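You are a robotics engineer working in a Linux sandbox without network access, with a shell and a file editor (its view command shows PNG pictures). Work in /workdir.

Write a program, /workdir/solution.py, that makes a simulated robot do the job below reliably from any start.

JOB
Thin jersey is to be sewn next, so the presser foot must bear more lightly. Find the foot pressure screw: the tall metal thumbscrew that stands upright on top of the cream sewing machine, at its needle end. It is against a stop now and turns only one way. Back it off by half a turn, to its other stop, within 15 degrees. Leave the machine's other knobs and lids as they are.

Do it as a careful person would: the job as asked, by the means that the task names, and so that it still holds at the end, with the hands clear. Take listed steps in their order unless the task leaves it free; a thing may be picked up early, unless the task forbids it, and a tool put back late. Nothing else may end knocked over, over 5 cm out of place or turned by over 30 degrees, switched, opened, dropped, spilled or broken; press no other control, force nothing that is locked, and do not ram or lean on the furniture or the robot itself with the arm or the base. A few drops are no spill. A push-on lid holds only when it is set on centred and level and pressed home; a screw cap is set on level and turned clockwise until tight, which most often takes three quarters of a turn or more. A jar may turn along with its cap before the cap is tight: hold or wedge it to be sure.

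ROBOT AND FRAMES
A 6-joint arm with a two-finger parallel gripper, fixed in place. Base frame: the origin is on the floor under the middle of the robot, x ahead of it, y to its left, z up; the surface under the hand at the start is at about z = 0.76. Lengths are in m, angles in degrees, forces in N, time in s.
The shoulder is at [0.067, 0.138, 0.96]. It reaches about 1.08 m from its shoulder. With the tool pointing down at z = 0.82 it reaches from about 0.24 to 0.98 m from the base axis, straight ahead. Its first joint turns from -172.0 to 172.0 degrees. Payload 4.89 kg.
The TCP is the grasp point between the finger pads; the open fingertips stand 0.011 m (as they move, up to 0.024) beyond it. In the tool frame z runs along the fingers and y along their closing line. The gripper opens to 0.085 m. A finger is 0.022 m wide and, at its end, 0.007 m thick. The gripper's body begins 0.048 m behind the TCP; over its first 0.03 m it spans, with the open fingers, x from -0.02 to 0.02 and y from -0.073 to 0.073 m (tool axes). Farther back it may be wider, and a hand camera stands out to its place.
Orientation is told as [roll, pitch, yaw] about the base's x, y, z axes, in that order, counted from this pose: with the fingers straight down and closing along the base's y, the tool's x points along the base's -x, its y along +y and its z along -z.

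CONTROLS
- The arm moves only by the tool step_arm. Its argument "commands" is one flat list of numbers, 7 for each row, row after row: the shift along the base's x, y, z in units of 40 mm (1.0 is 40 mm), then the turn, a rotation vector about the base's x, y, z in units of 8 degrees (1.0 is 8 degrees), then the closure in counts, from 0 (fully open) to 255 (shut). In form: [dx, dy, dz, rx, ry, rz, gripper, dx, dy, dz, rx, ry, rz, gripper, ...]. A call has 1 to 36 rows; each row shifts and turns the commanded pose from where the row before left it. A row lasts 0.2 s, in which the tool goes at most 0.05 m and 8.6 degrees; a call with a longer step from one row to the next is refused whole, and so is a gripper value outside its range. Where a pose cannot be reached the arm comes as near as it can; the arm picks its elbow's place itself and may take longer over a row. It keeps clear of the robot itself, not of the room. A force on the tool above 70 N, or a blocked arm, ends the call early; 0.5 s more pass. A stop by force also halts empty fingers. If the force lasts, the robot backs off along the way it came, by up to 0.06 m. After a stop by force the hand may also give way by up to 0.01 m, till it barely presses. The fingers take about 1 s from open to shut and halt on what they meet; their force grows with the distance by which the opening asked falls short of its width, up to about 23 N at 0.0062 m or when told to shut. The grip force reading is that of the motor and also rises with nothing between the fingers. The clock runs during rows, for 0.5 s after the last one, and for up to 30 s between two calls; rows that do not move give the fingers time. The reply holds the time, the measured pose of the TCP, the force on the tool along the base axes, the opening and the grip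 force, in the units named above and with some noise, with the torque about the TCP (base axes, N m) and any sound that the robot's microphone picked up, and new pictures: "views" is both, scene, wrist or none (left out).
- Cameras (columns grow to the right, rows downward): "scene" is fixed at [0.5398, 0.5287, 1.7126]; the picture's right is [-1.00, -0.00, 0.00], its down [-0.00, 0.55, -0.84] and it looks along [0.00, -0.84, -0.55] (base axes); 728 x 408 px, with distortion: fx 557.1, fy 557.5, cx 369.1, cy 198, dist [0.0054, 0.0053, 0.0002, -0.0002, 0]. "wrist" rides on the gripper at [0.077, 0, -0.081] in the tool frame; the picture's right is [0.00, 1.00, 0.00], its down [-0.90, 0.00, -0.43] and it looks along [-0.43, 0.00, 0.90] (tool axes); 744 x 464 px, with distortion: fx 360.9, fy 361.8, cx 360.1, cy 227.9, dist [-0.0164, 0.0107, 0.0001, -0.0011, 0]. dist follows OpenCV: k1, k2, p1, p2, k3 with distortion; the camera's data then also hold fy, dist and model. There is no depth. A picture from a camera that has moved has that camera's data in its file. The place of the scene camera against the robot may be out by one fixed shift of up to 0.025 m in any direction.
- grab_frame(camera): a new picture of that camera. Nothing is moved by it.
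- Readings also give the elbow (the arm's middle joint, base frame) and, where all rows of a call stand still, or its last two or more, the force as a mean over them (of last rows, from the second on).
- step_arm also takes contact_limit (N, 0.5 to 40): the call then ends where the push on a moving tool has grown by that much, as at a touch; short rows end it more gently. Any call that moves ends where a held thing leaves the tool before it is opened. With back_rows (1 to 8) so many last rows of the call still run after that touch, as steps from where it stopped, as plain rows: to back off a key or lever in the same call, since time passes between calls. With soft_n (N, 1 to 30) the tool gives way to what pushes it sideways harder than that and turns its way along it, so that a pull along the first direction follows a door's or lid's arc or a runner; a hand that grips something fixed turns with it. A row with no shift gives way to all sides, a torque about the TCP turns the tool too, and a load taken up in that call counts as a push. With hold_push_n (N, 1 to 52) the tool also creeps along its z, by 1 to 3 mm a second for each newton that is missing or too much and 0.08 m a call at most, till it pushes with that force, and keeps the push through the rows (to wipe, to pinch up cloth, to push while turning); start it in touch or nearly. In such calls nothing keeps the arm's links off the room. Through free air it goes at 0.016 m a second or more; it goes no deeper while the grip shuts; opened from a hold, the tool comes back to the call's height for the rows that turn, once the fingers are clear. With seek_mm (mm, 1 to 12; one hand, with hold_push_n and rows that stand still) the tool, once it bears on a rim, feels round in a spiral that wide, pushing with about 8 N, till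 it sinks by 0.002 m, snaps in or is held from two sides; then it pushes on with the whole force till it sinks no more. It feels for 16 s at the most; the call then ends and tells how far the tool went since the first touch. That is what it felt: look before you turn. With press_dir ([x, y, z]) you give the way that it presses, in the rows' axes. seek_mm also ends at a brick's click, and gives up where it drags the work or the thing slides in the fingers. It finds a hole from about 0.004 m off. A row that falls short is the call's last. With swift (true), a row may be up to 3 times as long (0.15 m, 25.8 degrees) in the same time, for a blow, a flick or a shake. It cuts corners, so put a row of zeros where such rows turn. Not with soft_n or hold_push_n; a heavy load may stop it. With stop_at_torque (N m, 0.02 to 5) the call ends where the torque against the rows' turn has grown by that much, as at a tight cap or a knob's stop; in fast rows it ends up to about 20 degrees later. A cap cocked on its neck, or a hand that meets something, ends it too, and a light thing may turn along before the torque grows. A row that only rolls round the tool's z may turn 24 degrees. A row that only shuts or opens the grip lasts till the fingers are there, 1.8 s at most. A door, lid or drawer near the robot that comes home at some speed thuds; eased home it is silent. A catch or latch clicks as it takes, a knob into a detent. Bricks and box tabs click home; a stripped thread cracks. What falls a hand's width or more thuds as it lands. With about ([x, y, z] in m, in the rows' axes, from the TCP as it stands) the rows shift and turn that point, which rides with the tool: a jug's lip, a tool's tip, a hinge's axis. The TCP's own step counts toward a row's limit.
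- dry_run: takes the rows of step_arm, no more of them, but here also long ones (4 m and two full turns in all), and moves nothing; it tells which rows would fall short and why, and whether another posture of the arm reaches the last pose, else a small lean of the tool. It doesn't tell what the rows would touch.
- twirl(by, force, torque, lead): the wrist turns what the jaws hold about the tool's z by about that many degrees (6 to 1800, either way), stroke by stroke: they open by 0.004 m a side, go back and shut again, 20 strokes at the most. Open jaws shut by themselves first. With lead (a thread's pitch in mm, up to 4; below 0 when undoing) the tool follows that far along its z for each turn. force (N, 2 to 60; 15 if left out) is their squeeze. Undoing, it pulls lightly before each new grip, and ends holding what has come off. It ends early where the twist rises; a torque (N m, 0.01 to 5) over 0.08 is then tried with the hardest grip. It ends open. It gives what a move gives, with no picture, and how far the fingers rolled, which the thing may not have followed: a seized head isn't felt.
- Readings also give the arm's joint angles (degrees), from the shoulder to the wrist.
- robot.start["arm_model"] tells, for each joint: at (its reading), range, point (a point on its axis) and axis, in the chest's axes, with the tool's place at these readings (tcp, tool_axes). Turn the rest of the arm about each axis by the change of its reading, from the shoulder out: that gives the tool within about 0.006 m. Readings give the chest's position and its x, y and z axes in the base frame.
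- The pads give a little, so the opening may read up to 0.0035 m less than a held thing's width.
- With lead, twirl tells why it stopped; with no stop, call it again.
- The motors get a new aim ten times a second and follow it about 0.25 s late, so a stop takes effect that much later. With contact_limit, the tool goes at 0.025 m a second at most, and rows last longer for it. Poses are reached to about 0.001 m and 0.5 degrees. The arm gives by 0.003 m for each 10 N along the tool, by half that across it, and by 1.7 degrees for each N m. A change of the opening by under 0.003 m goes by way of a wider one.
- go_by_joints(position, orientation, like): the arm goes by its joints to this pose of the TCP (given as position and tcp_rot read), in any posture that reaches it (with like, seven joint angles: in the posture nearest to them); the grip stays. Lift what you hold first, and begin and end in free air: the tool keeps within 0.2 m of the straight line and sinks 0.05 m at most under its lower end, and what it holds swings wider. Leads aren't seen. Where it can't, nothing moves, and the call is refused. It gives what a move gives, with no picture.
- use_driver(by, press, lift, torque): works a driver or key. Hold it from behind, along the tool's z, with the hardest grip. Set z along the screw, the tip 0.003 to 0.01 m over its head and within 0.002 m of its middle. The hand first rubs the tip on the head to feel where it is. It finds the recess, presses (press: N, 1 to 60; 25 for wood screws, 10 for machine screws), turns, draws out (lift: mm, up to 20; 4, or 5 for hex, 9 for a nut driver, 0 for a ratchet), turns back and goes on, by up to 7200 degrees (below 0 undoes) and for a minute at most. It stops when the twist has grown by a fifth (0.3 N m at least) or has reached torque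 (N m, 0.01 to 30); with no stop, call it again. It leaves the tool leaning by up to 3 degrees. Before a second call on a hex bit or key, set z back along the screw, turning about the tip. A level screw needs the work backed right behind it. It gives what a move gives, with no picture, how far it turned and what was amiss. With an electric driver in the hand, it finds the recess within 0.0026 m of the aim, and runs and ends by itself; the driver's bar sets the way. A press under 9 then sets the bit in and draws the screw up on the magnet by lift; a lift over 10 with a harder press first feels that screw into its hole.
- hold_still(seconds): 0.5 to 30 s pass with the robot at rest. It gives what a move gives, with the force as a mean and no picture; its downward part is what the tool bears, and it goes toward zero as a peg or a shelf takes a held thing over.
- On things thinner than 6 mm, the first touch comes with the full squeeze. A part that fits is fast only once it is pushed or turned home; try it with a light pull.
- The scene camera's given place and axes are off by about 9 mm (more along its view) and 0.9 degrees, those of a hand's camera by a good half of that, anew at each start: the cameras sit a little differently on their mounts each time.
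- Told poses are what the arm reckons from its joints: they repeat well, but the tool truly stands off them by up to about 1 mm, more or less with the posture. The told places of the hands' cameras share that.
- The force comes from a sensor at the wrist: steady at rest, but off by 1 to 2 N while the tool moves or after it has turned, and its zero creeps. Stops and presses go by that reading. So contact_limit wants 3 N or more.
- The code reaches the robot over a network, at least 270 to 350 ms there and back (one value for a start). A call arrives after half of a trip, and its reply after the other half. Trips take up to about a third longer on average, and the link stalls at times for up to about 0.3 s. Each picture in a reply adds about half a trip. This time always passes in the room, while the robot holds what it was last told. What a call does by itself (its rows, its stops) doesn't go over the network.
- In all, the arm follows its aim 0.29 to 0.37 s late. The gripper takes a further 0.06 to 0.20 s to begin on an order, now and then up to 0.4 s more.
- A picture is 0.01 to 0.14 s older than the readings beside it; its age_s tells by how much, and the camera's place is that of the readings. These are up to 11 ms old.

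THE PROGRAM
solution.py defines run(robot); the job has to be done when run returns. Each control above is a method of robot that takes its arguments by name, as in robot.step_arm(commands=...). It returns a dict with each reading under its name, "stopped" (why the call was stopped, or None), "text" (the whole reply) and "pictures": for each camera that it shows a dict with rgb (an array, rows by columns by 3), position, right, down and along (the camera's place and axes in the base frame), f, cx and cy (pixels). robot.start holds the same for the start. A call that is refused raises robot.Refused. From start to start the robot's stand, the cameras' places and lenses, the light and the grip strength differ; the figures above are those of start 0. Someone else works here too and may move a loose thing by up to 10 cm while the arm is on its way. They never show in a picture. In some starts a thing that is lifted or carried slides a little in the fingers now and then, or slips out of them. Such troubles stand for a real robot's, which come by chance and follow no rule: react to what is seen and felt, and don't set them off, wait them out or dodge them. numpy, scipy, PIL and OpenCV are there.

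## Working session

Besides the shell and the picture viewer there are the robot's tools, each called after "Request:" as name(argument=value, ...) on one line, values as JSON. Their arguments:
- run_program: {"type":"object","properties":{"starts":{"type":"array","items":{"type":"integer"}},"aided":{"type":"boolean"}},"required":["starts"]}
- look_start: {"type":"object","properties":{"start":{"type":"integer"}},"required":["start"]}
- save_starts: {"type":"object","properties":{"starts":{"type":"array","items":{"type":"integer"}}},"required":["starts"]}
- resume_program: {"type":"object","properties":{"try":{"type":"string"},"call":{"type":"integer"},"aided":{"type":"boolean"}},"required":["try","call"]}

Start 0 reads:
time: 0.0
position: [0.3699, 0.118, 1.3019]
tcp_rot: [0.0, 0.0, 0.0]
contact_force: [0.0, 0.0, 0.0]
wrist_torque: [0.0, 0.0, 0.0]
finger_gap: 0.0851
grasp_force: 0.0
joint angles: [-3.0, -19.7, 0.0, 81.7, 62.1, 90.0, -2.9]
elbow: [-0.082, 0.0141, 1.3598]
chest position: [0.0001, 0.0002, 0.9601]
chest axes: [[1.0, 0.0, 0.0], [0.0, 1.0, 0.0], [0.0, 0.0, 1.0]]
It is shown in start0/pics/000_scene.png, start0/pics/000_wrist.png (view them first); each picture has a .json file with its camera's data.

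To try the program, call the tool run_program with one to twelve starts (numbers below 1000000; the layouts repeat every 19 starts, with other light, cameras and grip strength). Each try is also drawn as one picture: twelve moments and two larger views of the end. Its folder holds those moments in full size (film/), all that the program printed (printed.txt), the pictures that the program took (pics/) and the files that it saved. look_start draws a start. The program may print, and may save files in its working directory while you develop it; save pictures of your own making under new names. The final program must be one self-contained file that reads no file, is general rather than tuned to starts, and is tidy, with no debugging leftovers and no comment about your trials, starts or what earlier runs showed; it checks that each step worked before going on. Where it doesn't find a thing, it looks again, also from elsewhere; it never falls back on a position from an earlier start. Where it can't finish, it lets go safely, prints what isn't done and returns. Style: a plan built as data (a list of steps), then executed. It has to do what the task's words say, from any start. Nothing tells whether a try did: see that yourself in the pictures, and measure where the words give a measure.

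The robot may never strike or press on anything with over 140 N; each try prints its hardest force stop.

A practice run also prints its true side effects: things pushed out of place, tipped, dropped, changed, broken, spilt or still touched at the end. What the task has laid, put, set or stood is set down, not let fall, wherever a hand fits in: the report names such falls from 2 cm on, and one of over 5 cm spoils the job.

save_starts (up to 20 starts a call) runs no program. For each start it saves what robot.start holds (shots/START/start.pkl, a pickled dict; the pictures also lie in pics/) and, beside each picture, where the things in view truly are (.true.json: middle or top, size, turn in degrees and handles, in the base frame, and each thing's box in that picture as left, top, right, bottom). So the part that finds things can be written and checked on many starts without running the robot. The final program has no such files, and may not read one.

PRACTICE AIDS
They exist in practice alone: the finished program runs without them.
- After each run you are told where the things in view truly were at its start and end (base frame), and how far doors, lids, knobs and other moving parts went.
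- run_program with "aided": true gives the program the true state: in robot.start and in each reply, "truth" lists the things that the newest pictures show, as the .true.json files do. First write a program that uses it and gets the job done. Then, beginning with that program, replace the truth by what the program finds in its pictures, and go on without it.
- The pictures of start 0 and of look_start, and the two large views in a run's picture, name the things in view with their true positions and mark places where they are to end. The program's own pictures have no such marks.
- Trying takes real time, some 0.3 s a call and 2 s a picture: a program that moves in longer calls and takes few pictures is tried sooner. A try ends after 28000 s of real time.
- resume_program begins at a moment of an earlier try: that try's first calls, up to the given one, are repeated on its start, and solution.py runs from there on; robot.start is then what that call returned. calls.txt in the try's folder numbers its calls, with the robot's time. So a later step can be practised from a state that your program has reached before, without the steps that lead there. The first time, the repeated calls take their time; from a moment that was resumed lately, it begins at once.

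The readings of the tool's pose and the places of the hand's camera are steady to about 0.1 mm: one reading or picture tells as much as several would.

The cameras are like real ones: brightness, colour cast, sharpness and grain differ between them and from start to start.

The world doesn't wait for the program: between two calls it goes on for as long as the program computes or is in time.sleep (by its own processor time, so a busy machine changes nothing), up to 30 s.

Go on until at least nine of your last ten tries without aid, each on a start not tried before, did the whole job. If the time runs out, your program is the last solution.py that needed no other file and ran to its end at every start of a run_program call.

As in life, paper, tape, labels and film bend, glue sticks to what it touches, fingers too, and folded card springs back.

View /workdir/start0/pics/000_scene.png

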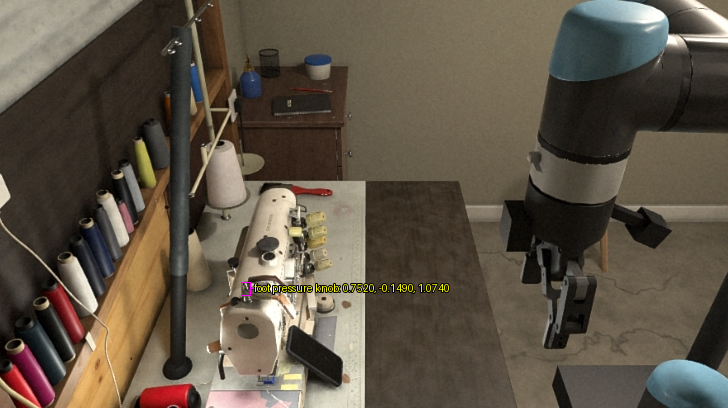

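View /workdir/start0/pics/000_wrist.png

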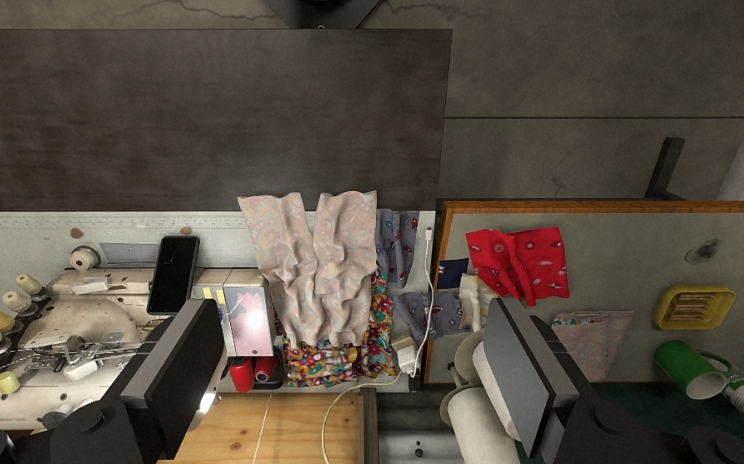

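```bash
cd /workdir; find . -type f | head -50; cat start0/pics/*.json; nproc; python -c "import cv2,scipy,numpy;print(cv2.__version__,scipy.__version__,numpy.__version__)"; pip list 2>/dev/null
```

```text
./start0/pics/000_scene.png
./start0/pics/000_wrist.json
./start0/pics/000_scene.json
./start0/pics/000_wrist.png
{"position": [0.5398, 0.5287, 1.7126], "right": [-1.0, -0.0008, 0.0], "down": [-0.0004, 0.549, -0.8358], "along": [0.0007, -0.8358, -0.549], "f": 557.1, "cx": 369.1, "cy": 198.0, "fy": 557.5, "dist": [0.0054, 0.0053, 0.0002, -0.0002, 0], "model": "radial", "age_s": 0.039}{"position": [0.2918, 0.1186, 1.3831], "right": [0.0018, 1.0, -0.0003], "down": [0.9023, -0.0015, 0.4311], "along": [0.4311, -0.001, -0.9023], "f": 360.9, "cx": 360.1, "cy": 227.9, "fy": 361.8, "dist": [-0.0164, 0.0107, 0.0001, -0.0011, 0], "model": "radial", "age_s": 0.016}2
4.12.0 1.16.1 2.3.5
```

Request:
save_starts(starts=[0,1,2,3,4,5,6,7,8,9,10,11,12,13,14,15,16,17,18])

```text
shots/0: start.pkl, pics/000_scene.true.json, pics/000_wrist.true.json
shots/1: start.pkl, pics/000_scene.true.json, pics/000_wrist.true.json
shots/2: start.pkl, pics/000_scene.true.json, pics/000_wrist.true.json
shots/3: start.pkl, pics/000_scene.true.json, pics/000_wrist.true.json
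shots/4: start.pkl, pics/000_scene.true.json, pics/000_wrist.true.json
shots/5: start.pkl, pics/000_scene.true.json, pics/000_wrist.true.json
shots/6: start.pkl, pics/000_scene.true.json, pics/000_wrist.true.json
shots/7: start.pkl, pics/000_scene.true.json, pics/000_wrist.true.json
shots/8: start.pkl, pics/000_scene.true.json, pics/000_wrist.true.json
shots/9: start.pkl, pics/000_scene.true.json, pics/000_wrist.true.json
shots/10: start.pkl, pics/000_scene.true.json, pics/000_wrist.true.json
shots/11: start.pkl, pics/000_scene.true.json, pics/000_wrist.true.json
shots/12: start.pkl, pics/000_scene.true.json, pics/000_wrist.true.json
shots/13: start.pkl, pics/000_scene.true.json, pics/000_wrist.true.json
shots/14: start.pkl, pics/000_scene.true.json, pics/000_wrist.true.json
shots/15: start.pkl, pics/000_scene.true.json, pics/000_wrist.true.json
shots/16: start.pkl, pics/000_scene.true.json, pics/000_wrist.true.json
shots/17: start.pkl, pics/000_scene.true.json, pics/000_wrist.true.json
shots/18: start.pkl, pics/000_scene.true.json, pics/000_wrist.true.json
```

```bash
cd /workdir; ls shots/0/pics; cat shots/0/pics/*.true.json; echo; python -c "
import pickle,json
d=pickle.load(open('shots/0/start.pkl','rb'))
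for k,v in d.items():
    if k=='pictures':
        for c,p in v.items(): print(c,{a:(b if a!='rgb' else b.shape) for a,b in p.items()})
    else: print(k,v)
for s in range(19):
    d=pickle.load(open(f'shots/{s}/start.pkl','rb'))
    print(s,d['position'],d['tcp_rot'],d['chest position'] if 'chest position' in d else '',d['pictures']['scene']['position'],d['pictures']['scene']['along'],d['pictures']['scene']['f'],d['pictures']['wrist']['f'], d['pictures']['wrist']['rgb'].shape)
    print('   ',json.load(open(f'shots/{s}/pics/000_scene.true.json')))
"
```

```text
000_scene.json
000_scene.png
000_scene.true.json
000_wrist.json
000_wrist.png
000_wrist.true.json
{"time_s": 0.0, "things": [{"name": "foot pressure knob", "centre": [0.752, -0.149, 1.074], "handles": [[0.752, -0.149, 1.072]], "moves": "turns", "axis": [0.0, 0.0, -1.0], "pivot": [0.752, -0.149, 1.082], "now": 0.0, "shut_open": [0.0, 180.0], "box": [241, 282, 250, 295]}]}{"time_s": 0.0, "things": [{"name": "foot pressure knob", "centre": [0.752, -0.149, 1.074], "handles": [[0.752, -0.149, 1.072]], "moves": "turns", "axis": [0.0, 0.0, -1.0], "pivot": [0.752, -0.149, 1.082], "now": 0.0, "shut_open": [0.0, 180.0]}]}
stopped None
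text time: 0.0
position: [0.3699, 0.118, 1.3019]
tcp_rot: [0.0, 0.0, 0.0]
contact_force: [0.0, 0.0, 0.0]
wrist_torque: [0.0, 0.0, 0.0]
finger_gap: 0.0851
grasp_force: 0.0
joint angles: [-3.0, -19.7, 0.0, 81.7, 62.1, 90.0, -2.9]
elbow: [-0.082, 0.0141, 1.3598]
chest position: [0.0001, 0.0002, 0.9601]
chest axes: [[1.0, 0.0, 0.0], [0.0, 1.0, 0.0], [0.0, 0.0, 1.0]]
time 0.0
position [0.3699, 0.118, 1.3019]
tcp_rot [0.0, 0.0, 0.0]
contact_force [0.0, 0.0, 0.0]
wrist_torque [0.0, 0.0, 0.0]
finger_gap 0.0851
grasp_force 0.0
joint angles [-3.0, -19.7, 0.0, 81.7, 62.1, 90.0, -2.9]
elbow [-0.082, 0.0141, 1.3598]
chest position [0.0001, 0.0002, 0.9601]
chest axes [[1.0, 0.0, 0.0], [0.0, 1.0, 0.0], [0.0, 0.0, 1.0]]
scene {'position': array([0.5398, 0.5287, 1.7126]), 'right': array([-1.e+00, -8.e-04,  0.e+00]), 'down': array([-4.000e-04,  5.490e-01, -8.358e-01]), 'along': array([ 7.000e-04, -8.358e-01, -5.490e-01]), 'f': 557.1, 'cx': 369.1, 'cy': 198.0, 'fy': 557.5, 'dist': array([ 0.0054,  0.0053,  0.0002, -0.0002,  0.    ]), 'model': 'radial', 'age_s': 0.039, 'rgb': (408, 728, 3)}
wrist {'position': array([0.2918, 0.1186, 1.3831]), 'right': array([ 1.8e-03,  1.0e+00, -3.0e-04]), 'down': array([ 0.9023, -0.0015,  0.4311]), 'along': array([ 0.4311, -0.001 , -0.9023]), 'f': 360.9, 'cx': 360.1, 'cy': 227.9, 'fy': 361.8, 'dist': array([-0.0164,  0.0107,  0.0001, -0.0011,  0.    ]), 'model': 'radial', 'age_s': 0.016, 'rgb': (464, 744, 3)}
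arm_model {'at': [-2.97, -19.67, 0.0, 81.73, 62.07, 90.04, -2.93], 'range': [[-170.0, 170.0], [-95.0, 112.0], [0.0, 0.0], [2.0, 164.0], [-66.0, 273.0], [-170.0, 170.0], [-175.0, 175.0]], 'point': [[0.06, 0.0, 0.0], [0.0671, 0.1378, 0.0], [0.0671, 0.1378, 0.0], [-0.0825, 0.0144, 0.4002], [0.2634, -0.0035, 0.5839], [0.2699, 0.1233, 0.5839], [0.3698, 0.118, 0.4839]], 'axis': [[0.0, 0.0, 1.0], [0.0518, 0.9987, 0.0], [0.0, 0.0, 0.0], [0.0518, 0.9987, 0.0], [-0.0518, -0.9987, 0.0], [-0.9987, 0.0518, -0.0002], [0.0002, -0.0007, -1.0]], 'slides': [False, False, False, False, False, False, False], 'tcp': [0.3699, 0.1179, 0.3419], 'tool_axes': [[-1.0, 0.0006, -0.0002], [0.0006, 1.0, -0.0007], [0.0002, -0.0007, -1.0]]}
0 [0.3699, 0.118, 1.3019] [0.0, 0.0, 0.0] [0.0001, 0.0002, 0.9601] [0.5398 0.5287 1.7126] [ 7.000e-04 -8.358e-01 -5.490e-01] 557.1 360.9 (464, 744, 3)
    {'time_s': 0.0, 'things': [{'name': 'foot pressure knob', 'centre': [0.752, -0.149, 1.074], 'handles': [[0.752, -0.149, 1.072]], 'moves': 'turns', 'axis': [0.0, 0.0, -1.0], 'pivot': [0.752, -0.149, 1.082], 'now': 0.0, 'shut_open': [0.0, 180.0], 'box': [241, 282, 250, 295]}]}
1 [0.3822, -0.0666, 1.3023] [-0.1, 0.1, 0.0] [0.0001, -0.0001, 0.96] [ 0.2559 -0.5166  1.6301] [ 0.4764  0.7424 -0.4711] 557.1 360.9 (464, 744, 3)
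    {'time_s': 0.0, 'things': [{'name': 'foot pressure knob', 'centre': [0.752, -0.049, 1.074], 'handles': [[0.752, -0.049, 1.072]], 'moves': 'turns', 'axis': [0.0, 0.0, -1.0], 'pivot': [0.752, -0.049, 1.082], 'now': 0.0, 'shut_open': [0.0, 180.0], 'box': [479, 309, 486, 323]}, {'name': 'oil filler lid', 'centre': [0.736, -0.185, 1.058], 'handles': [[0.717, -0.185, 1.059]], 'moves': 'turns', 'axis': [0.0, 1.0, 0.0], 'pivot': [0.756, -0.185, 1.058], 'now': -0.0, 'shut_open': [0.0, 110.0], 'box': [525, 375, 557, 399]}]}
2 [0.3523, 0.1619, 1.3321] [0.1, 0.1, 0.0] [-0.0002, 0.0, 0.9601] [0.8222 0.3635 1.829 ] [-0.3801 -0.5126 -0.7699] 557.1 360.9 (464, 744, 3)
    {'time_s': 0.0, 'things': [{'name': 'foot pressure knob', 'centre': [0.752, -0.099, 1.074], 'handles': [[0.752, -0.099, 1.072]], 'moves': 'turns', 'axis': [0.0, 0.0, -1.0], 'pivot': [0.752, -0.099, 1.082], 'now': 0.0, 'shut_open': [0.0, 180.0], 'box': [217, 287, 227, 299]}]}
3 [0.2256, -0.3164, 1.3884] [-0.1, 0.0, 0.0] [0.0001, 0.0001, 0.96] [0.9065 0.4384 2.0278] [-0.3474 -0.6076 -0.7143] 557.1 360.9 (464, 744, 3)
    {'time_s': 0.0, 'things': [{'name': 'foot pressure knob', 'centre': [0.752, -0.149, 1.074], 'handles': [[0.752, -0.149, 1.072]], 'moves': 'turns', 'axis': [0.0, 0.0, -1.0], 'pivot': [0.752, -0.149, 1.082], 'now': 0.0, 'shut_open': [0.0, 180.0], 'box': [274, 316, 282, 326]}]}
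4 [0.3835, -0.0616, 1.3629] [0.1, 0.0, 0.0] [-0.0001, -0.0001, 0.9599] [0.8572 0.2485 1.7882] [-0.39   -0.4615 -0.7968] 557.1 360.9 (464, 744, 3)
    {'time_s': 0.0, 'things': [{'name': 'foot pressure knob', 'centre': [0.752, -0.049, 1.074], 'handles': [[0.752, -0.049, 1.072]], 'moves': 'turns', 'axis': [0.0, 0.0, -1.0], 'pivot': [0.752, -0.049, 1.082], 'now': 0.0, 'shut_open': [0.0, 180.0], 'box': [280, 326, 292, 340]}]}
5 [0.3194, -0.2202, 1.302] [0.0, 0.0, 0.0] [0.0, 0.0001, 0.9599] [ 0.6399 -0.7133  1.6504] [-0.1472  0.8333 -0.5328] 557.1 360.9 (464, 744, 3)
    {'time_s': 0.0, 'things': [{'name': 'foot pressure knob', 'centre': [0.752, -0.099, 1.074], 'handles': [[0.752, -0.099, 1.072]], 'moves': 'turns', 'axis': [0.0, 0.0, -1.0], 'pivot': [0.752, -0.099, 1.082], 'now': 0.0, 'shut_open': [0.0, 180.0], 'box': [504, 297, 515, 311]}]}
6 [0.3871, 0.0266, 1.3024] [-0.1, 0.0, -0.2] [-0.0, 0.0001, 0.9598] [0.645  0.3229 1.8218] [-0.1148 -0.6331 -0.7655] 557.1 360.9 (464, 744, 3)
    {'time_s': 0.0, 'things': [{'name': 'foot pressure knob', 'centre': [0.752, -0.149, 1.074], 'handles': [[0.752, -0.149, 1.072]], 'moves': 'turns', 'axis': [0.0, 0.0, -1.0], 'pivot': [0.752, -0.149, 1.082], 'now': 0.0, 'shut_open': [0.0, 180.0], 'box': [227, 292, 237, 304]}]}
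7 [0.3646, -0.1333, 1.363] [0.0, 0.0, 0.0] [-0.0002, -0.0001, 0.96] [0.7023 0.4605 1.6432] [-0.169  -0.7905 -0.5887] 557.1 360.9 (464, 744, 3)
    {'time_s': 0.0, 'things': [{'name': 'foot pressure knob', 'centre': [0.752, -0.049, 1.074], 'handles': [[0.752, -0.049, 1.072]], 'moves': 'turns', 'axis': [0.0, 0.0, -1.0], 'pivot': [0.752, -0.049, 1.082], 'now': 0.0, 'shut_open': [0.0, 180.0], 'box': [240, 329, 251, 345]}]}
8 [0.4611, -0.0601, 1.3018] [0.0, 0.0, 0.0] [-0.0001, 0.0001, 0.9601] [0.4121 0.3939 1.6546] [ 0.3376 -0.7737 -0.5361] 557.1 360.9 (464, 744, 3)
    {'time_s': 0.0, 'things': [{'name': 'foot pressure knob', 'centre': [0.752, -0.099, 1.074], 'handles': [[0.752, -0.099, 1.072]], 'moves': 'turns', 'axis': [0.0, 0.0, -1.0], 'pivot': [0.752, -0.099, 1.082], 'now': 0.0, 'shut_open': [0.0, 180.0], 'box': [292, 302, 302, 316]}, {'name': 'oil filler lid', 'centre': [0.736, -0.235, 1.058], 'handles': [[0.717, -0.235, 1.059]], 'moves': 'turns', 'axis': [0.0, 1.0, 0.0], 'pivot': [0.756, -0.235, 1.058], 'now': -0.0, 'shut_open': [0.0, 110.0], 'box': [335, 257, 361, 275]}, {'name': 'left needle tension knob', 'centre': [0.658, -0.353, 1.031], 'handles': [[0.65, -0.351, 1.035]], 'moves': 'turns', 'axis': [0.86, -0.2, -0.46], 'pivot': [0.671, -0.356, 1.023], 'now': 90.0, 'shut_open': [0.0, 180.0], 'box': [405, 243, 429, 259]}]}
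9 [0.3244, -0.3455, 1.333] [0.0, -0.1, -0.1] [-0.0002, -0.0, 0.96] [ 0.6516 -0.7849  1.6663] [-0.1802  0.8222 -0.54  ] 557.1 360.9 (464, 744, 3)
    {'time_s': 0.0, 'things': [{'name': 'foot pressure knob', 'centre': [0.752, -0.149, 1.074], 'handles': [[0.752, -0.149, 1.072]], 'moves': 'turns', 'axis': [0.0, 0.0, -1.0], 'pivot': [0.752, -0.149, 1.082], 'now': 0.0, 'shut_open': [0.0, 180.0], 'box': [523, 299, 534, 314]}]}
10 [0.3873, 0.0211, 1.3261] [0.1, 0.1, -0.2] [-0.0, -0.0001, 0.96] [ 0.7198 -0.4549  1.7448] [-0.1755  0.6339 -0.7533] 557.1 360.9 (464, 744, 3)
    {'time_s': 0.0, 'things': [{'name': 'foot pressure knob', 'centre': [0.752, -0.049, 1.074], 'handles': [[0.752, -0.049, 1.072]], 'moves': 'turns', 'axis': [0.0, 0.0, -1.0], 'pivot': [0.752, -0.049, 1.082], 'now': 0.0, 'shut_open': [0.0, 180.0], 'box': [467, 308, 477, 322]}]}
11 [0.3772, 0.0902, 1.341] [0.0, 0.1, 0.0] [-0.0002, -0.0001, 0.9599] [0.7577 0.4731 1.7193] [-0.2839 -0.7236 -0.6291] 557.1 360.9 (464, 744, 3)
    {'time_s': 0.0, 'things': [{'name': 'foot pressure knob', 'centre': [0.752, -0.099, 1.074], 'handles': [[0.752, -0.099, 1.072]], 'moves': 'turns', 'axis': [0.0, 0.0, -1.0], 'pivot': [0.752, -0.099, 1.082], 'now': 0.0, 'shut_open': [0.0, 180.0], 'box': [227, 295, 237, 309]}]}
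12 [0.3777, 0.0879, 1.3391] [0.0, 0.0, 0.0] [0.0, -0.0, 0.9599] [0.6509 0.5258 1.6744] [-0.1508 -0.8401 -0.5211] 557.1 360.9 (464, 744, 3)
    {'time_s': 0.0, 'things': [{'name': 'foot pressure knob', 'centre': [0.752, -0.149, 1.074], 'handles': [[0.752, -0.149, 1.072]], 'moves': 'turns', 'axis': [0.0, 0.0, -1.0], 'pivot': [0.752, -0.149, 1.082], 'now': 0.0, 'shut_open': [0.0, 180.0], 'box': [239, 307, 248, 321]}]}
13 [0.368, 0.1246, 1.3018] [0.0, 0.0, -0.1] [0.0001, 0.0001, 0.96] [0.8635 0.4552 1.7191] [-0.4175 -0.6307 -0.6541] 557.1 360.9 (464, 744, 3)
    {'time_s': 0.0, 'things': [{'name': 'foot pressure knob', 'centre': [0.752, -0.049, 1.074], 'handles': [[0.752, -0.049, 1.072]], 'moves': 'turns', 'axis': [0.0, 0.0, -1.0], 'pivot': [0.752, -0.049, 1.082], 'now': 0.0, 'shut_open': [0.0, 180.0], 'box': [232, 308, 243, 323]}]}
14 [0.3809, -0.0754, 1.3655] [0.0, 0.0, 0.0] [0.0001, -0.0001, 0.9601] [ 0.7542 -0.441   1.7974] [-0.2438  0.5321 -0.8108] 557.1 360.9 (464, 744, 3)
    {'time_s': 0.0, 'things': [{'name': 'foot pressure knob', 'centre': [0.752, -0.099, 1.074], 'handles': [[0.752, -0.099, 1.072]], 'moves': 'turns', 'axis': [0.0, 0.0, -1.0], 'pivot': [0.752, -0.099, 1.082], 'now': 0.0, 'shut_open': [0.0, 180.0], 'box': [470, 318, 481, 332]}]}
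15 [0.3746, -0.1002, 1.302] [0.0, 0.0, -0.1] [-0.0001, -0.0001, 0.9602] [ 0.1969 -0.501   1.6433] [ 0.5712  0.6647 -0.4816] 557.1 360.9 (464, 744, 3)
    {'time_s': 0.0, 'things': [{'name': 'foot pressure knob', 'centre': [0.752, -0.099, 1.074], 'handles': [[0.752, -0.099, 1.072]], 'moves': 'turns', 'axis': [0.0, 0.0, -1.0], 'pivot': [0.752, -0.099, 1.082], 'now': 0.0, 'shut_open': [0.0, 180.0], 'box': [477, 309, 484, 323]}]}
16 [0.2426, -0.303, 1.302] [0.0, 0.0, 0.0] [0.0001, 0.0, 0.96] [ 0.8182 -0.6625  1.7199] [-0.4083  0.6638 -0.6266] 557.1 360.9 (464, 744, 3)
    {'time_s': 0.0, 'things': [{'name': 'foot pressure knob', 'centre': [0.752, -0.099, 1.074], 'handles': [[0.752, -0.099, 1.072]], 'moves': 'turns', 'axis': [0.0, 0.0, -1.0], 'pivot': [0.752, -0.099, 1.082], 'now': 0.0, 'shut_open': [0.0, 180.0], 'box': [520, 315, 532, 330]}]}
17 [0.3359, -0.1941, 1.3348] [-0.1, -0.1, -0.2] [-0.0001, -0.0001, 0.96] [ 0.1613 -0.5822  1.6155] [ 0.5687  0.7091 -0.4168] 557.1 360.9 (464, 744, 3)
    {'time_s': 0.0, 'things': [{'name': 'foot pressure knob', 'centre': [0.752, -0.099, 1.074], 'handles': [[0.752, -0.099, 1.072]], 'moves': 'turns', 'axis': [0.0, 0.0, -1.0], 'pivot': [0.752, -0.099, 1.082], 'now': 0.0, 'shut_open': [0.0, 180.0], 'box': [460, 299, 465, 312]}]}
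18 [0.3314, -0.2029, 1.3453] [0.2, -0.1, 0.0] [0.0, 0.0002, 0.96] [ 0.7545 -0.7001  1.6003] [-0.2956  0.8196 -0.4908] 557.1 360.9 (464, 744, 3)
    {'time_s': 0.0, 'things': [{'name': 'foot pressure knob', 'centre': [0.752, -0.099, 1.074], 'handles': [[0.752, -0.099, 1.072]], 'moves': 'turns', 'axis': [0.0, 0.0, -1.0], 'pivot': [0.752, -0.099, 1.082], 'now': 0.0, 'shut_open': [0.0, 180.0], 'box': [498, 318, 509, 333]}]}
```

```bash
cd /workdir; mkdir -p view; python -c "
import cv2,numpy as np
for cam in ['scene','wrist']:
  for part,rng in enumerate([range(0,9),range(9,18)]):
    ims=[cv2.imread(f'shots/{s}/pics/000_{cam}.png') for s in rng]
    rows=[np.hstack(ims[i:i+3]) for i in range(0,9,3)]
    cv2.imwrite(f'view/{cam}{part}.jpg',np.vstack(rows))
"
```

```text
(no output)
```

View /workdir/view/scene0.jpg

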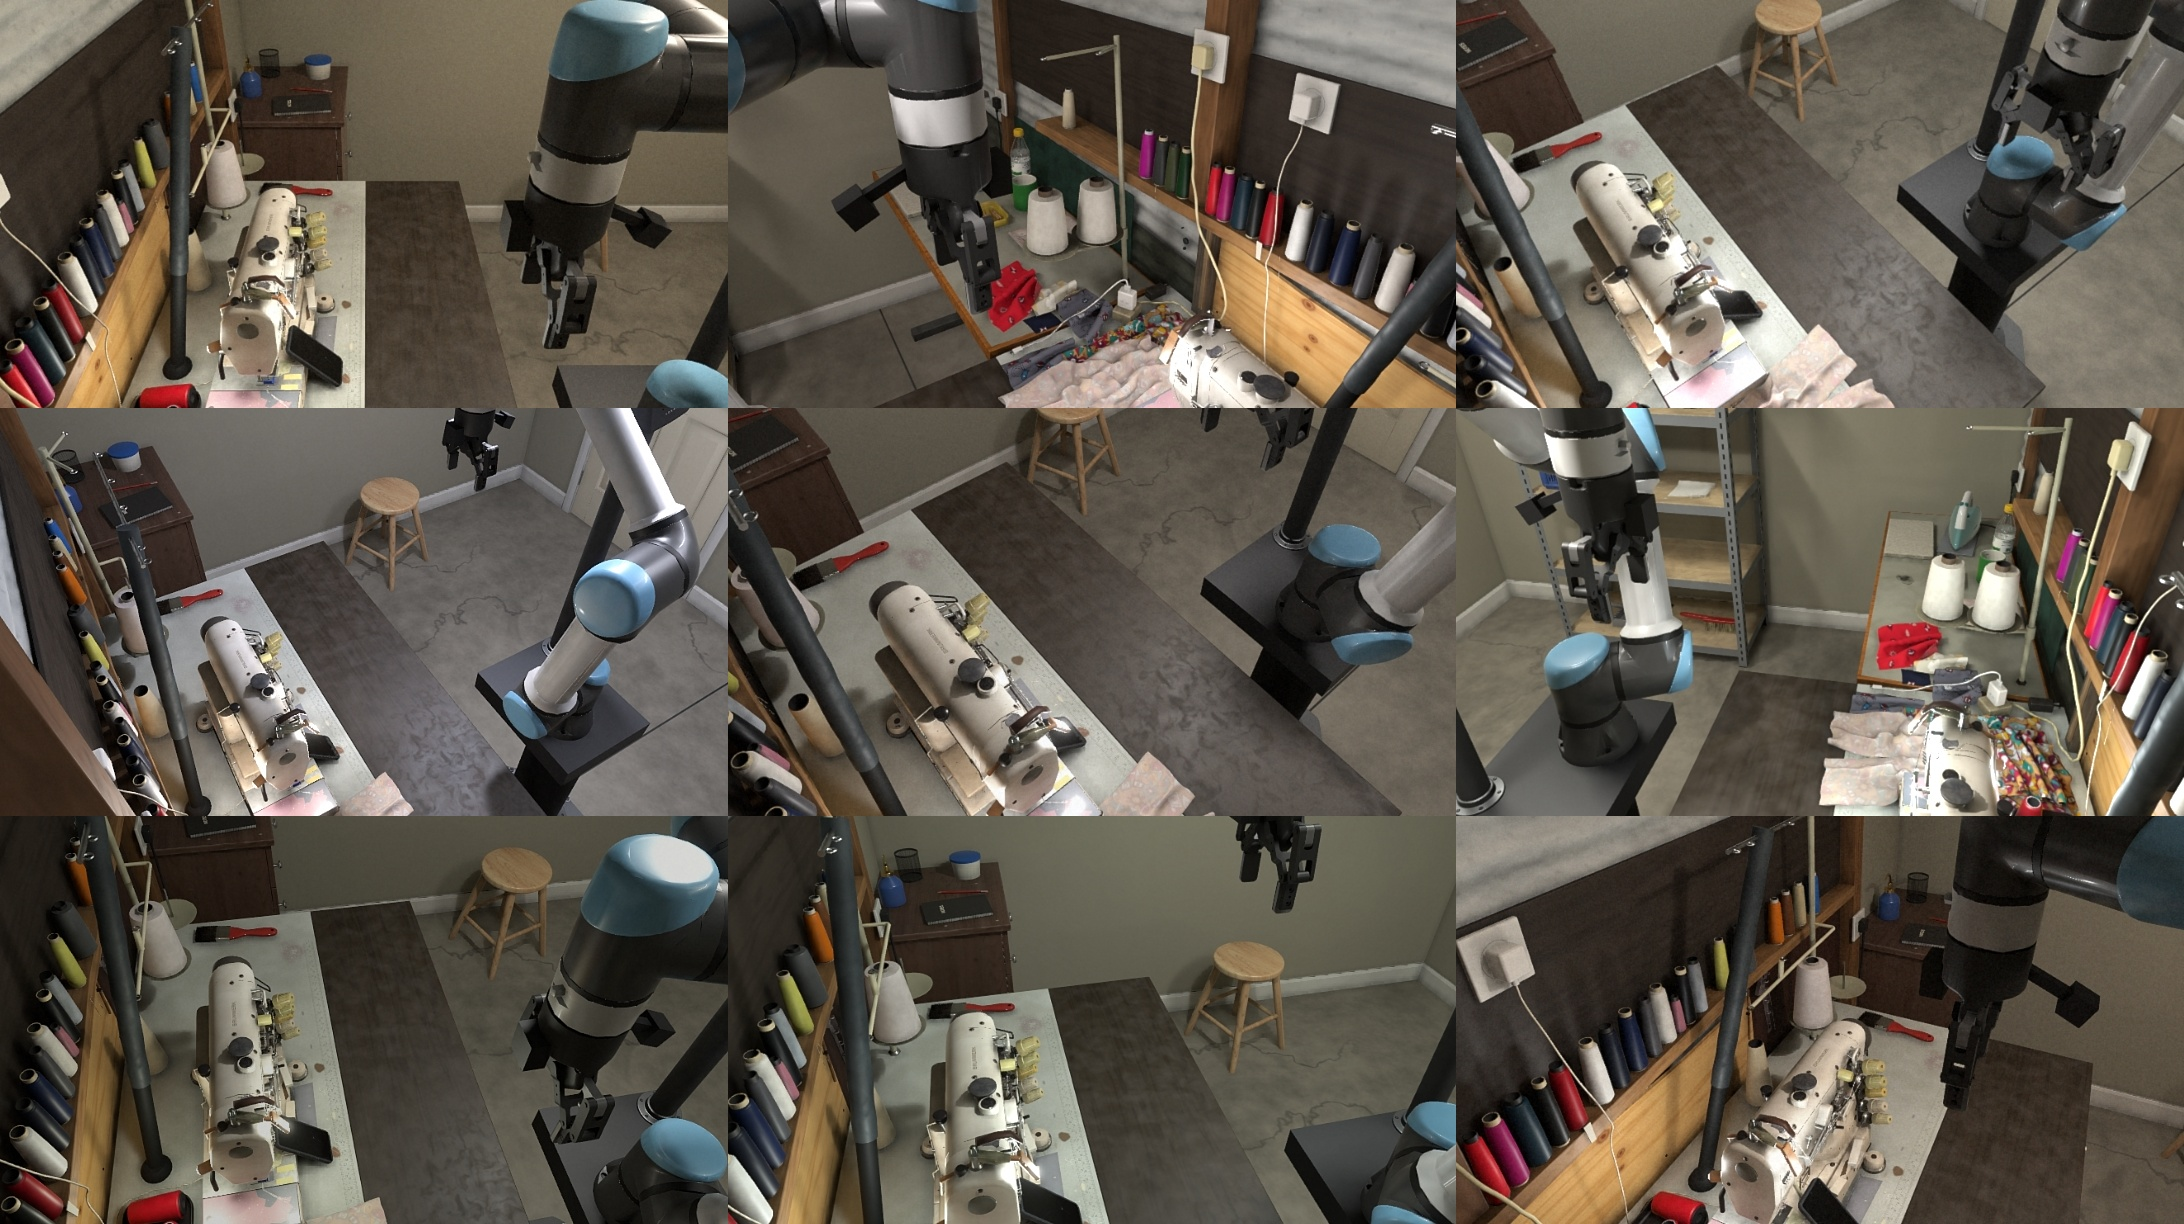

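View /workdir/view/wrist0.jpg

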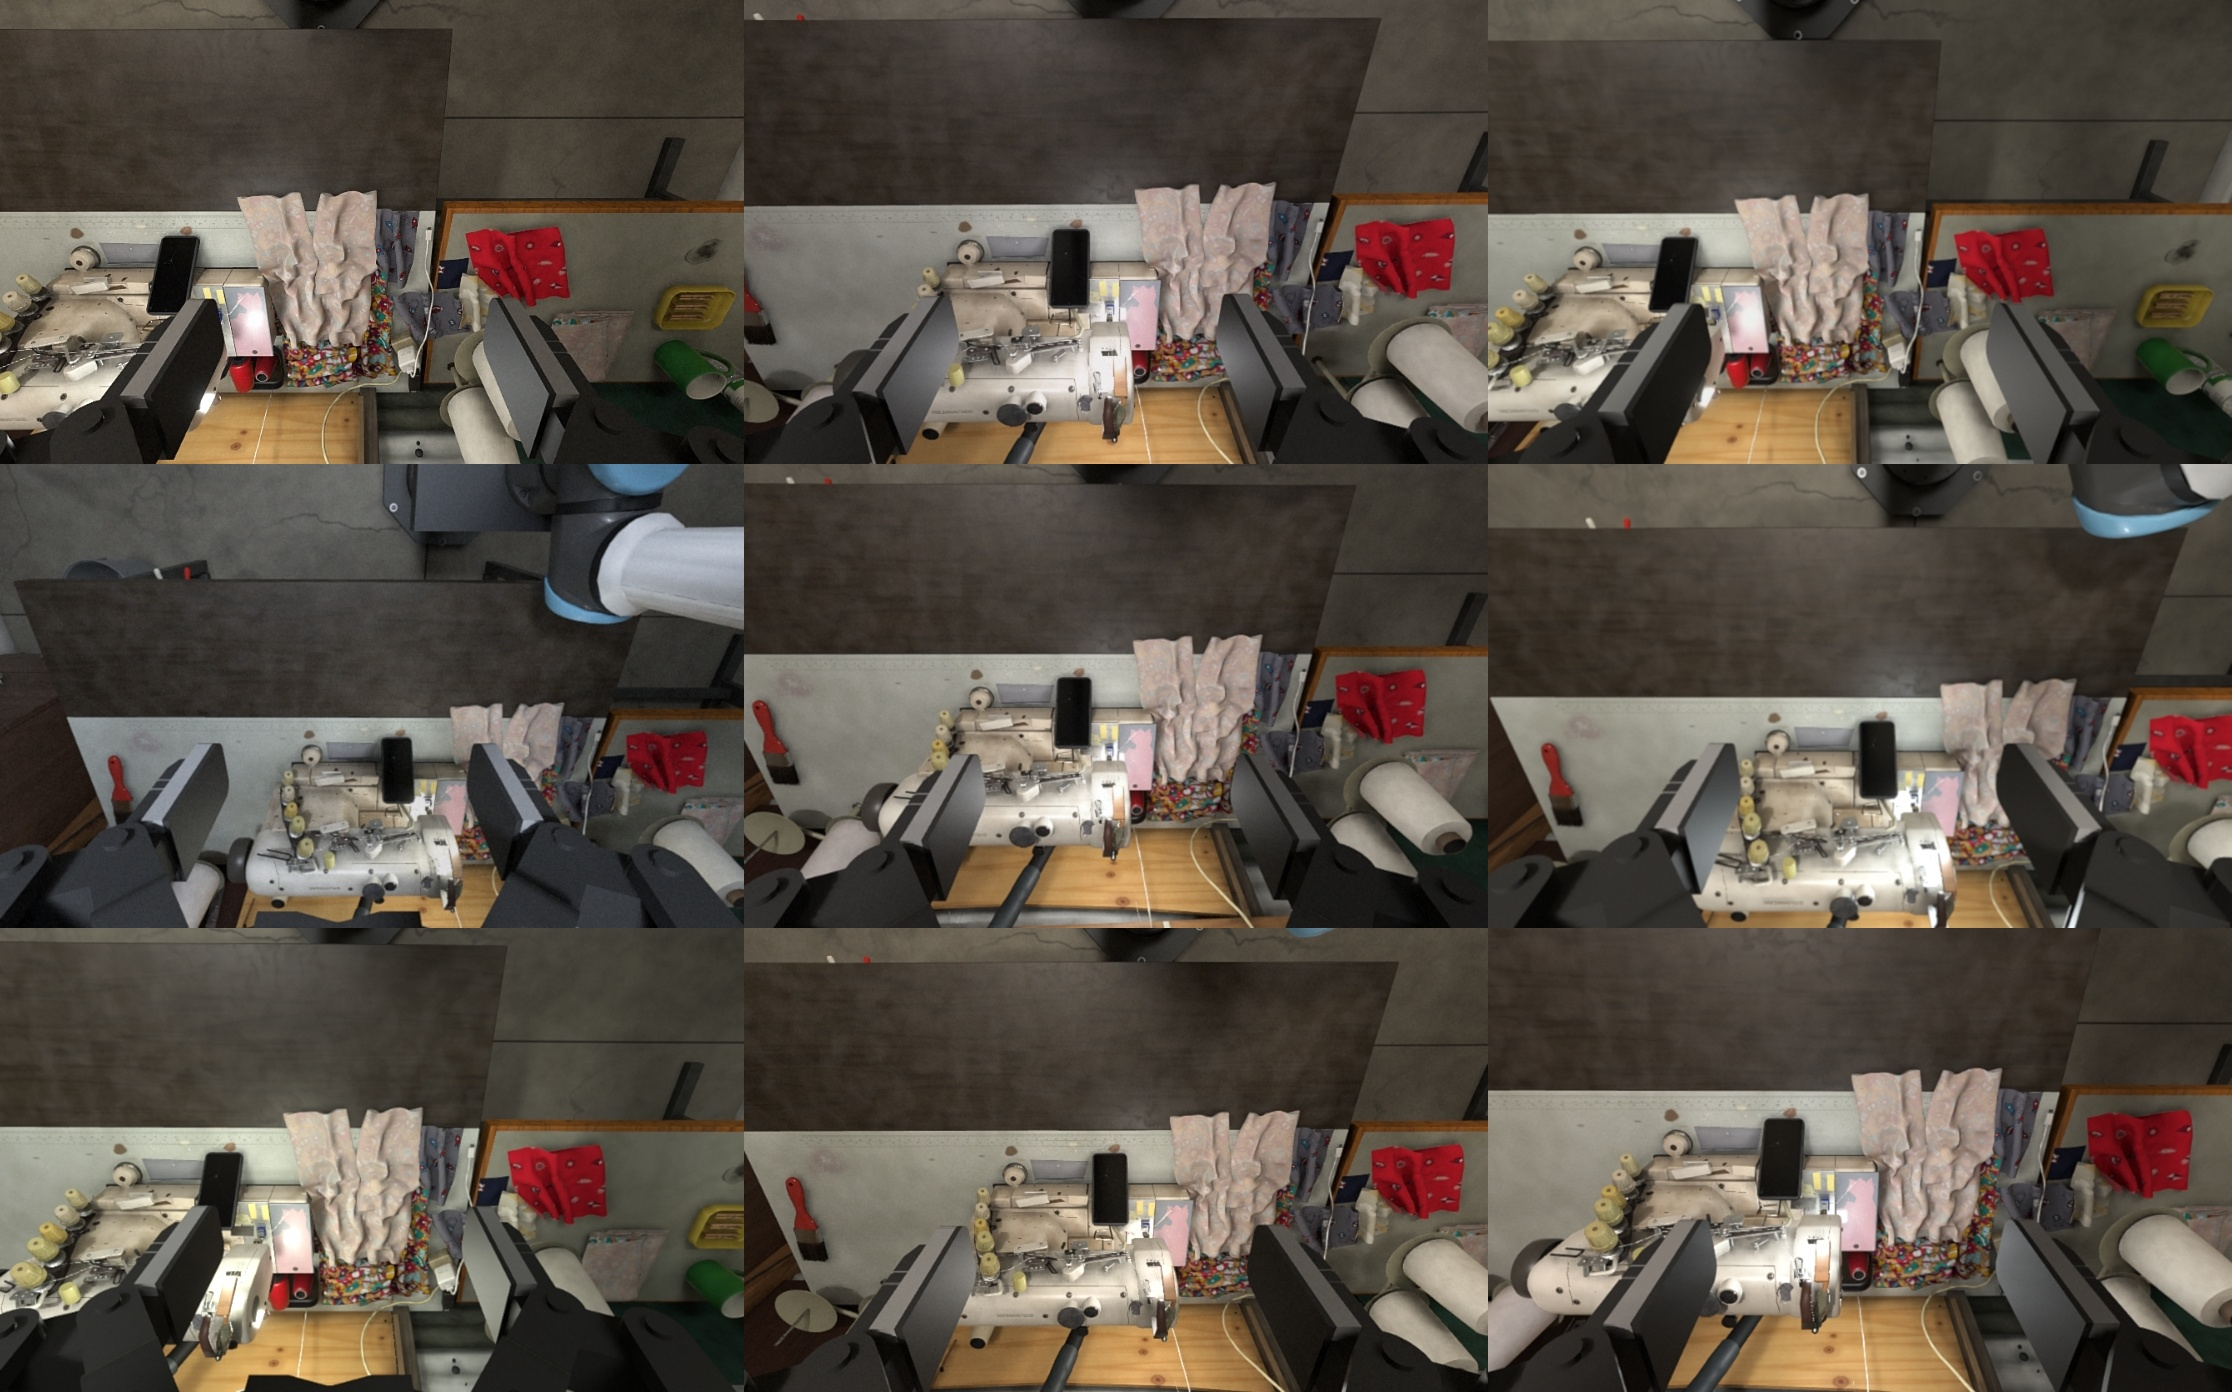

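```bash
cd /workdir; python -c "
import pickle,numpy as np
np.set_printoptions(precision=4,suppress=True)
for s in range(19):
    d=pickle.load(open(f'shots/{s}/start.pkl','rb'))
    w=d['pictures']['wrist']
    print(s,w['position']-np.array(d['position']),w['along'],w['right'],w['cx'],w['cy'],w['dist'], d['joint angles'])
"
cat > solution.py <<'E'
import numpy as np, pickle
from scipy.spatial.transform import Rotation as R
def go(robot,st,pos,rpy,grip=0,views='wrist',**kw):
    p0=np.array(st['position']); r0=R.from_euler('xyz',st['tcp_rot'],degrees=True)
    dv=(R.from_euler('xyz',rpy,degrees=True)*r0.inv()).as_rotvec(degrees=True)
    dp=np.array(pos)-p0
    n=int(max(1,np.ceil(np.linalg.norm(dp)/0.03),np.ceil(np.linalg.norm(dv)/7)))
    rows=[*(dp/n/0.04),*(dv/n/8),grip]*n+[0,0,0,0,0,0,grip]*2
    return robot.step_arm(commands=[float(x) for x in rows],views=views,**kw)
def run(robot):
    st=robot.start
    print(st['truth'])
    tr=st['truth']
    things=tr['things'] if isinstance(tr,dict) and 'things' in tr else tr
    k=np.array([t for t in things if t['name']=='foot pressure knob'][0]['centre'])
    out=[]
    for d,rpy in [((-0.15,0,0.22),(0,0,0)),((-0.05,0,0.2),(0,0,0)),((-0.02,0,0.12),(0,0,0)),((0.0,0,0.06),(0,0,0)),((0.0,0.04,0.06),(0,0,0)),((0.0,-0.04,0.06),(0,0,0)),((0.04,0,0.06),(0,0,0)),((0.0,0,0.06),(0,0,-45)),((0.0,0,0.06),(0,0,-90)),((0.0,0,0.06),(0,0,0))]:
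        st=go(robot,st,k+d,rpy,views='both')
        print(st['text'])
        out.append(st)
    pickle.dump(out,open('explore.pkl','wb'))
E
```

```text
0 [-0.0781  0.0006  0.0812] [ 0.4311 -0.001  -0.9023] [ 0.0018  1.     -0.0003] 360.1 227.9 [-0.0164  0.0107  0.0001 -0.0011  0.    ] [-3.0, -19.7, 0.0, 81.7, 62.1, 90.0, -2.9]
1 [-0.0775  0.0008  0.0813] [ 0.4286 -0.0009 -0.9034] [-0.0004  1.     -0.0013] 360.1 227.9 [-0.0164  0.0107  0.0001 -0.0011  0.    ] [-35.6, -19.9, 0.0, 81.8, 61.8, 90.2, -35.6]
2 [-0.0765 -0.0008  0.0816] [ 0.429   0.0002 -0.9033] [0.0011 1.     0.0007] 360.1 227.9 [-0.0164  0.0107  0.0001 -0.0011  0.    ] [5.3, -17.2, 0.0, 75.1, 57.9, 89.9, 5.3]
3 [-0.0761  0.0001  0.0815] [ 0.43   -0.002  -0.9028] [ 0.0005  1.     -0.002 ] 360.1 227.9 [-0.0164  0.0107  0.0001 -0.0011  0.    ] [-84.4, -9.5, 0.0, 59.7, 50.2, 90.0, -84.4]
4 [-0.0773 -0.001   0.0811] [ 0.4309  0.0012 -0.9024] [0.0012 1.     0.0019] 360.1 227.9 [-0.0164  0.0107  0.0001 -0.0011  0.    ] [-34.8, -15.4, 0.0, 68.5, 53.1, 89.9, -34.9]
5 [-0.0782  0.0008  0.0812] [ 0.4299 -0.0003 -0.9029] [-0.0005  1.     -0.0006] 360.1 227.9 [-0.0164  0.0107  0.0001 -0.0011  0.    ] [-63.5, -18.5, 0.0, 81.0, 62.5, 90.0, -63.5]
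6 [-0.0772  0.0017  0.0812] [ 0.4292 -0.0046 -0.9032] [ 0.0053  1.     -0.0025] 360.1 227.9 [-0.0164  0.0107  0.0001 -0.0011  0.    ] [-19.3, -20.1, 0.0, 81.9, 61.9, 90.1, -19.1]
7 [-0.077   0.001   0.0813] [ 0.4316 -0.0006 -0.9021] [0.0018 1.     0.0002] 360.1 227.9 [-0.0164  0.0107  0.0001 -0.0011  0.    ] [-47.4, -15.0, 0.0, 68.3, 53.3, 90.0, -47.4]
8 [-0.0769  0.0012  0.0815] [ 0.4299 -0.0008 -0.9029] [0.0018 1.     0.    ] 360.1 227.9 [-0.0164  0.0107  0.0001 -0.0011  0.    ] [-27.8, -9.8, 0.0, 74.9, 65.1, 90.0, -27.8]
9 [-0.0774  0.0016  0.0813] [ 0.4311 -0.0001 -0.9022] [0.0027 1.     0.0013] 360.1 227.9 [-0.0164  0.0107  0.0001 -0.0011  0.    ] [-70.5, -3.9, 0.0, 64.7, 60.8, 89.9, -70.4]
10 [-0.0771 -0.0007  0.0813] [ 0.4288  0.     -0.9034] [0.0028 1.     0.0013] 360.1 227.9 [-0.0164  0.0107  0.0001 -0.0011  0.    ] [-20.5, -18.4, 0.0, 76.9, 58.4, 89.9, -20.3]
11 [-0.0778  0.      0.0814] [ 0.4283  0.0013 -0.9036] [-0.0015  1.      0.0007] 360.1 227.9 [-0.0164  0.0107  0.0001 -0.0011  0.    ] [-8.0, -17.0, 0.0, 73.5, 56.3, 90.0, -8.0]
12 [-0.0767  0.0011  0.0814] [ 0.4297 -0.0015 -0.903 ] [-0.0008  1.     -0.0021] 360.1 227.9 [-0.0164  0.0107  0.0001 -0.0011  0.    ] [-8.5, -17.3, 0.0, 74.0, 56.7, 90.0, -8.5]
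13 [-0.076   0.0006  0.0814] [ 0.4309 -0.0008 -0.9024] [0.0022 1.     0.0002] 360.1 227.9 [-0.0164  0.0107  0.0001 -0.0011  0.    ] [-1.8, -19.6, 0.0, 81.7, 62.1, 90.0, -1.7]
14 [-0.0769 -0.0008  0.0811] [ 0.4302  0.0006 -0.9028] [-0.0004  1.      0.0005] 360.1 227.9 [-0.0164  0.0107  0.0001 -0.0011  0.    ] [-37.2, -15.1, 0.0, 67.9, 52.8, 90.0, -37.2]
15 [-0.0765 -0.0011  0.0812] [ 0.4312 -0.0019 -0.9023] [ 0.0027  1.     -0.0009] 360.1 227.9 [-0.0164  0.0107  0.0001 -0.0011  0.    ] [-41.6, -19.8, 0.0, 81.8, 62.0, 90.0, -41.5]
16 [-0.0764 -0.0011  0.0812] [ 0.4302  0.0001 -0.9027] [0.0015 1.     0.0007] 360.1 227.9 [-0.0164  0.0107  0.0001 -0.0011  0.    ] [-81.2, -16.7, 0.0, 79.9, 63.2, 90.0, -81.2]
17 [-0.0771 -0.0006  0.0813] [ 0.431  -0.0022 -0.9023] [ 0.0036  1.     -0.0007] 360.1 227.9 [-0.0164  0.0107  0.0001 -0.0011  0.    ] [-58.5, -16.7, 0.0, 74.4, 57.8, 90.0, -58.3]
18 [-0.0777 -0.0009  0.0811] [ 0.4329  0.0013 -0.9015] [-0.0004  1.      0.0013] 360.1 227.9 [-0.0164  0.0107  0.0001 -0.0011  0.    ] [-60.2, -15.6, 0.0, 71.8, 56.1, 89.8, -60.2]
```

Request:
run_program(starts=[0], aided=true)

```text
start 0: the program ran to its end; ended at 28 s after 10 calls; force stops 0; side effects: none; picture: runs/002_start0/film.png
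truly, at the start (base frame, m): foot pressure knob middle [0.752, -0.149, 1.074], turned to 0.0 degrees (shut 0.0, open 180.0)
truly, at the end (base frame, m): foot pressure knob middle [0.752, -0.149, 1.074], turned to 0.0 degrees (shut 0.0, open 180.0); oil filler lid middle [0.736, -0.285, 1.058], turned to -0.0 degrees (shut 0.0, open 110.0); presser foot lever middle [0.812, -0.13, 0.904], turned to -0.0 degrees (shut 0.0, open 70.0); thread cone middle [1.0, -0.147, 1.124], turned 20.0 degrees; thread cone middle [0.998, -0.106, 1.124], turned -27.0 degrees; thread cone middle [1.003, -0.193, 1.124], turned 67.0 degrees; thread cone middle [0.994, -0.047, 1.124], turned -74.0 degrees; slim thread cone middle [1.001, -0.234, 1.124], turned 114.0 degrees; slim thread cone middle [0.989, -0.012, 1.124], turned -121.0 degrees; presser foot middle [0.747, -0.151, 0.854], slid to -0.0 (shut 0.0, open 0.008); thread cone middle [1.01, -0.276, 1.124], turned 161.0 degrees; left needle tension knob middle [0.658, -0.403, 1.031], turned to 90.0 degrees (shut 0.0, open 180.0); lamp lead middle [0.976, -0.105, 0.949]; thread cone middle [0.992, 0.025, 1.124], turned -168.0 degrees; mini thread cone middle [1.003, -0.309, 1.105], turned -152.0 degrees; slim thread cone middle [0.985, 0.062, 1.124], turned 145.0 degrees
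truly, parts that move: foot pressure knob turns from 0 (shut) to 180 (open) degrees: 0 at the start, 0 to 0 on the way, 0 at the end; oil filler lid turns from 0 (shut) to 110 (open) degrees: -0 at the start, -0 to -0 on the way, -0 at the end; left needle tension knob turns from 0 (shut) to 180 (open) degrees: 90 at the start, 90 to 90 on the way, 90 at the end; middle needle tension knob turns from 0 (shut) to 180 (open) degrees: 90 at the start, 90 to 90 on the way, 90 at the end; presser foot lever turns from 0 (shut) to 70 (open) degrees: -0 at the start, -0 to -0 on the way, -0 at the end; presser foot slides from 0 (shut) to 8 (open) mm: -0 at the start, -0 to -0 on the way, -0 at the end
lbow: [0.248, -0.061, 1.336]
joints allow a turn about the tool's z of: [190.0, -150.0]
chest position: [0.0001, 0.0002, 0.9601]
chest axes: [[1.0, 0.0, 0.0], [0.0, 1.0, 0.0], [0.0, 0.0, 1.0]]
time: 14.8
position: [0.7518, -0.1888, 1.1331]
tcp_rot: [0.0, 0.0, 0.0]
contact_force: [-0.3, 0.2, 0.5]
mean force: [-0.16, 0.05, 0.55]
wrist_torque: [-0.03, -0.02, 0.01]
finger_gap: 0.0851
grasp_force: 0.0
joint angles: [-26.0, 30.5, 0.0, 52.3, 82.8, 90.0, -26.0]
elbow: [0.257, -0.0881, 1.3259]
joints allow a turn about the tool's z of: [200.0, -150.0]
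chest position: [0.0001, 0.0002, 0.9601]
chest axes: [[1.0, 0.0, 0.0], [0.0, 1.0, 0.0], [0.0, 0.0, 1.0]]
time: 16.9
position: [0.7921, -0.1486, 1.135]
tcp_rot: [0.0, 0.0, 0.0]
contact_force: [-0.4, -0.6, 0.7]
mean force: [-0.2, -0.09, 0.87]
wrist_torque: [0.08, -0.05, 0.0]
finger_gap: 0.0851
grasp_force: 0.0
joint angles: [-21.8, 36.0, 0.0, 43.2, 79.3, 90.0, -21.8]
elbow: [0.295, -0.0861, 1.3041]
joints allow a turn about the tool's z of: [190.0, -150.0]
chest position: [0.0001, 0.0002, 0.9601]
chest axes: [[1.0, 0.0, 0.0], [0.0, 1.0, 0.0], [0.0, 0.0, 1.0]]
time: 19.9
position: [0.7524, -0.1495, 1.1342]
tcp_rot: [0.1, -0.1, -44.9]
contact_force: [0.0, 1.4, 0.8]
mean force: [-0.49, 1.51, 0.51]
wrist_torque: [-0.18, -0.02, -0.01]
finger_gap: 0.0851
grasp_force: 0.1
joint angles: [-23.1, 28.9, 0.0, 54.6, 83.7, 90.0, 21.8]
elbow: [0.2521, -0.0739, 1.332]
joints allow a turn about the tool's z of: [150.0, -190.0]
chest position: [0.0001, 0.0002, 0.9601]
chest axes: [[1.0, 0.0, 0.0], [0.0, 1.0, 0.0], [0.0, 0.0, 1.0]]
time: 23.0
position: [0.7524, -0.1493, 1.134]
tcp_rot: [0.0, -0.1, -89.9]
contact_force: [-1.2, 3.1, 0.3]
mean force: [-1.51, 3.28, 0.56]
wrist_torque: [-0.43, -0.23, -0.03]
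finger_gap: 0.0851
grasp_force: 0.1
joint angles: [-23.1, 28.9, 0.0, 54.6, 83.6, 90.1, 66.9]
elbow: [0.2521, -0.0739, 1.332]
joints allow a turn about the tool's z of: [100.0, -240.0]
chest position: [0.0001, 0.0002, 0.9601]
chest axes: [[1.0, 0.0, 0.0], [0.0, 1.0, 0.0], [0.0, 0.0, 1.0]]
time: 27.2
position: [0.7524, -0.1493, 1.1341]
tcp_rot: [-0.2, 0.0, -0.1]
contact_force: [0.1, 0.4, 0.6]
mean force: [-0.16, 0.14, 0.63]
wrist_torque: [-0.06, 0.01, 0.01]
finger_gap: 0.0851
grasp_force: 0.1
joint angles: [-23.0, 29.0, 0.0, 54.5, 83.5, 90.2, -22.9]
elbow: [0.2521, -0.0739, 1.332]
joints allow a turn about the tool's z of: [190.0, -150.0]
chest position: [0.0001, 0.0002, 0.9601]
chest axes: [[1.0, 0.0, 0.0], [0.0, 1.0, 0.0], [0.0, 0.0, 1.0]]
```

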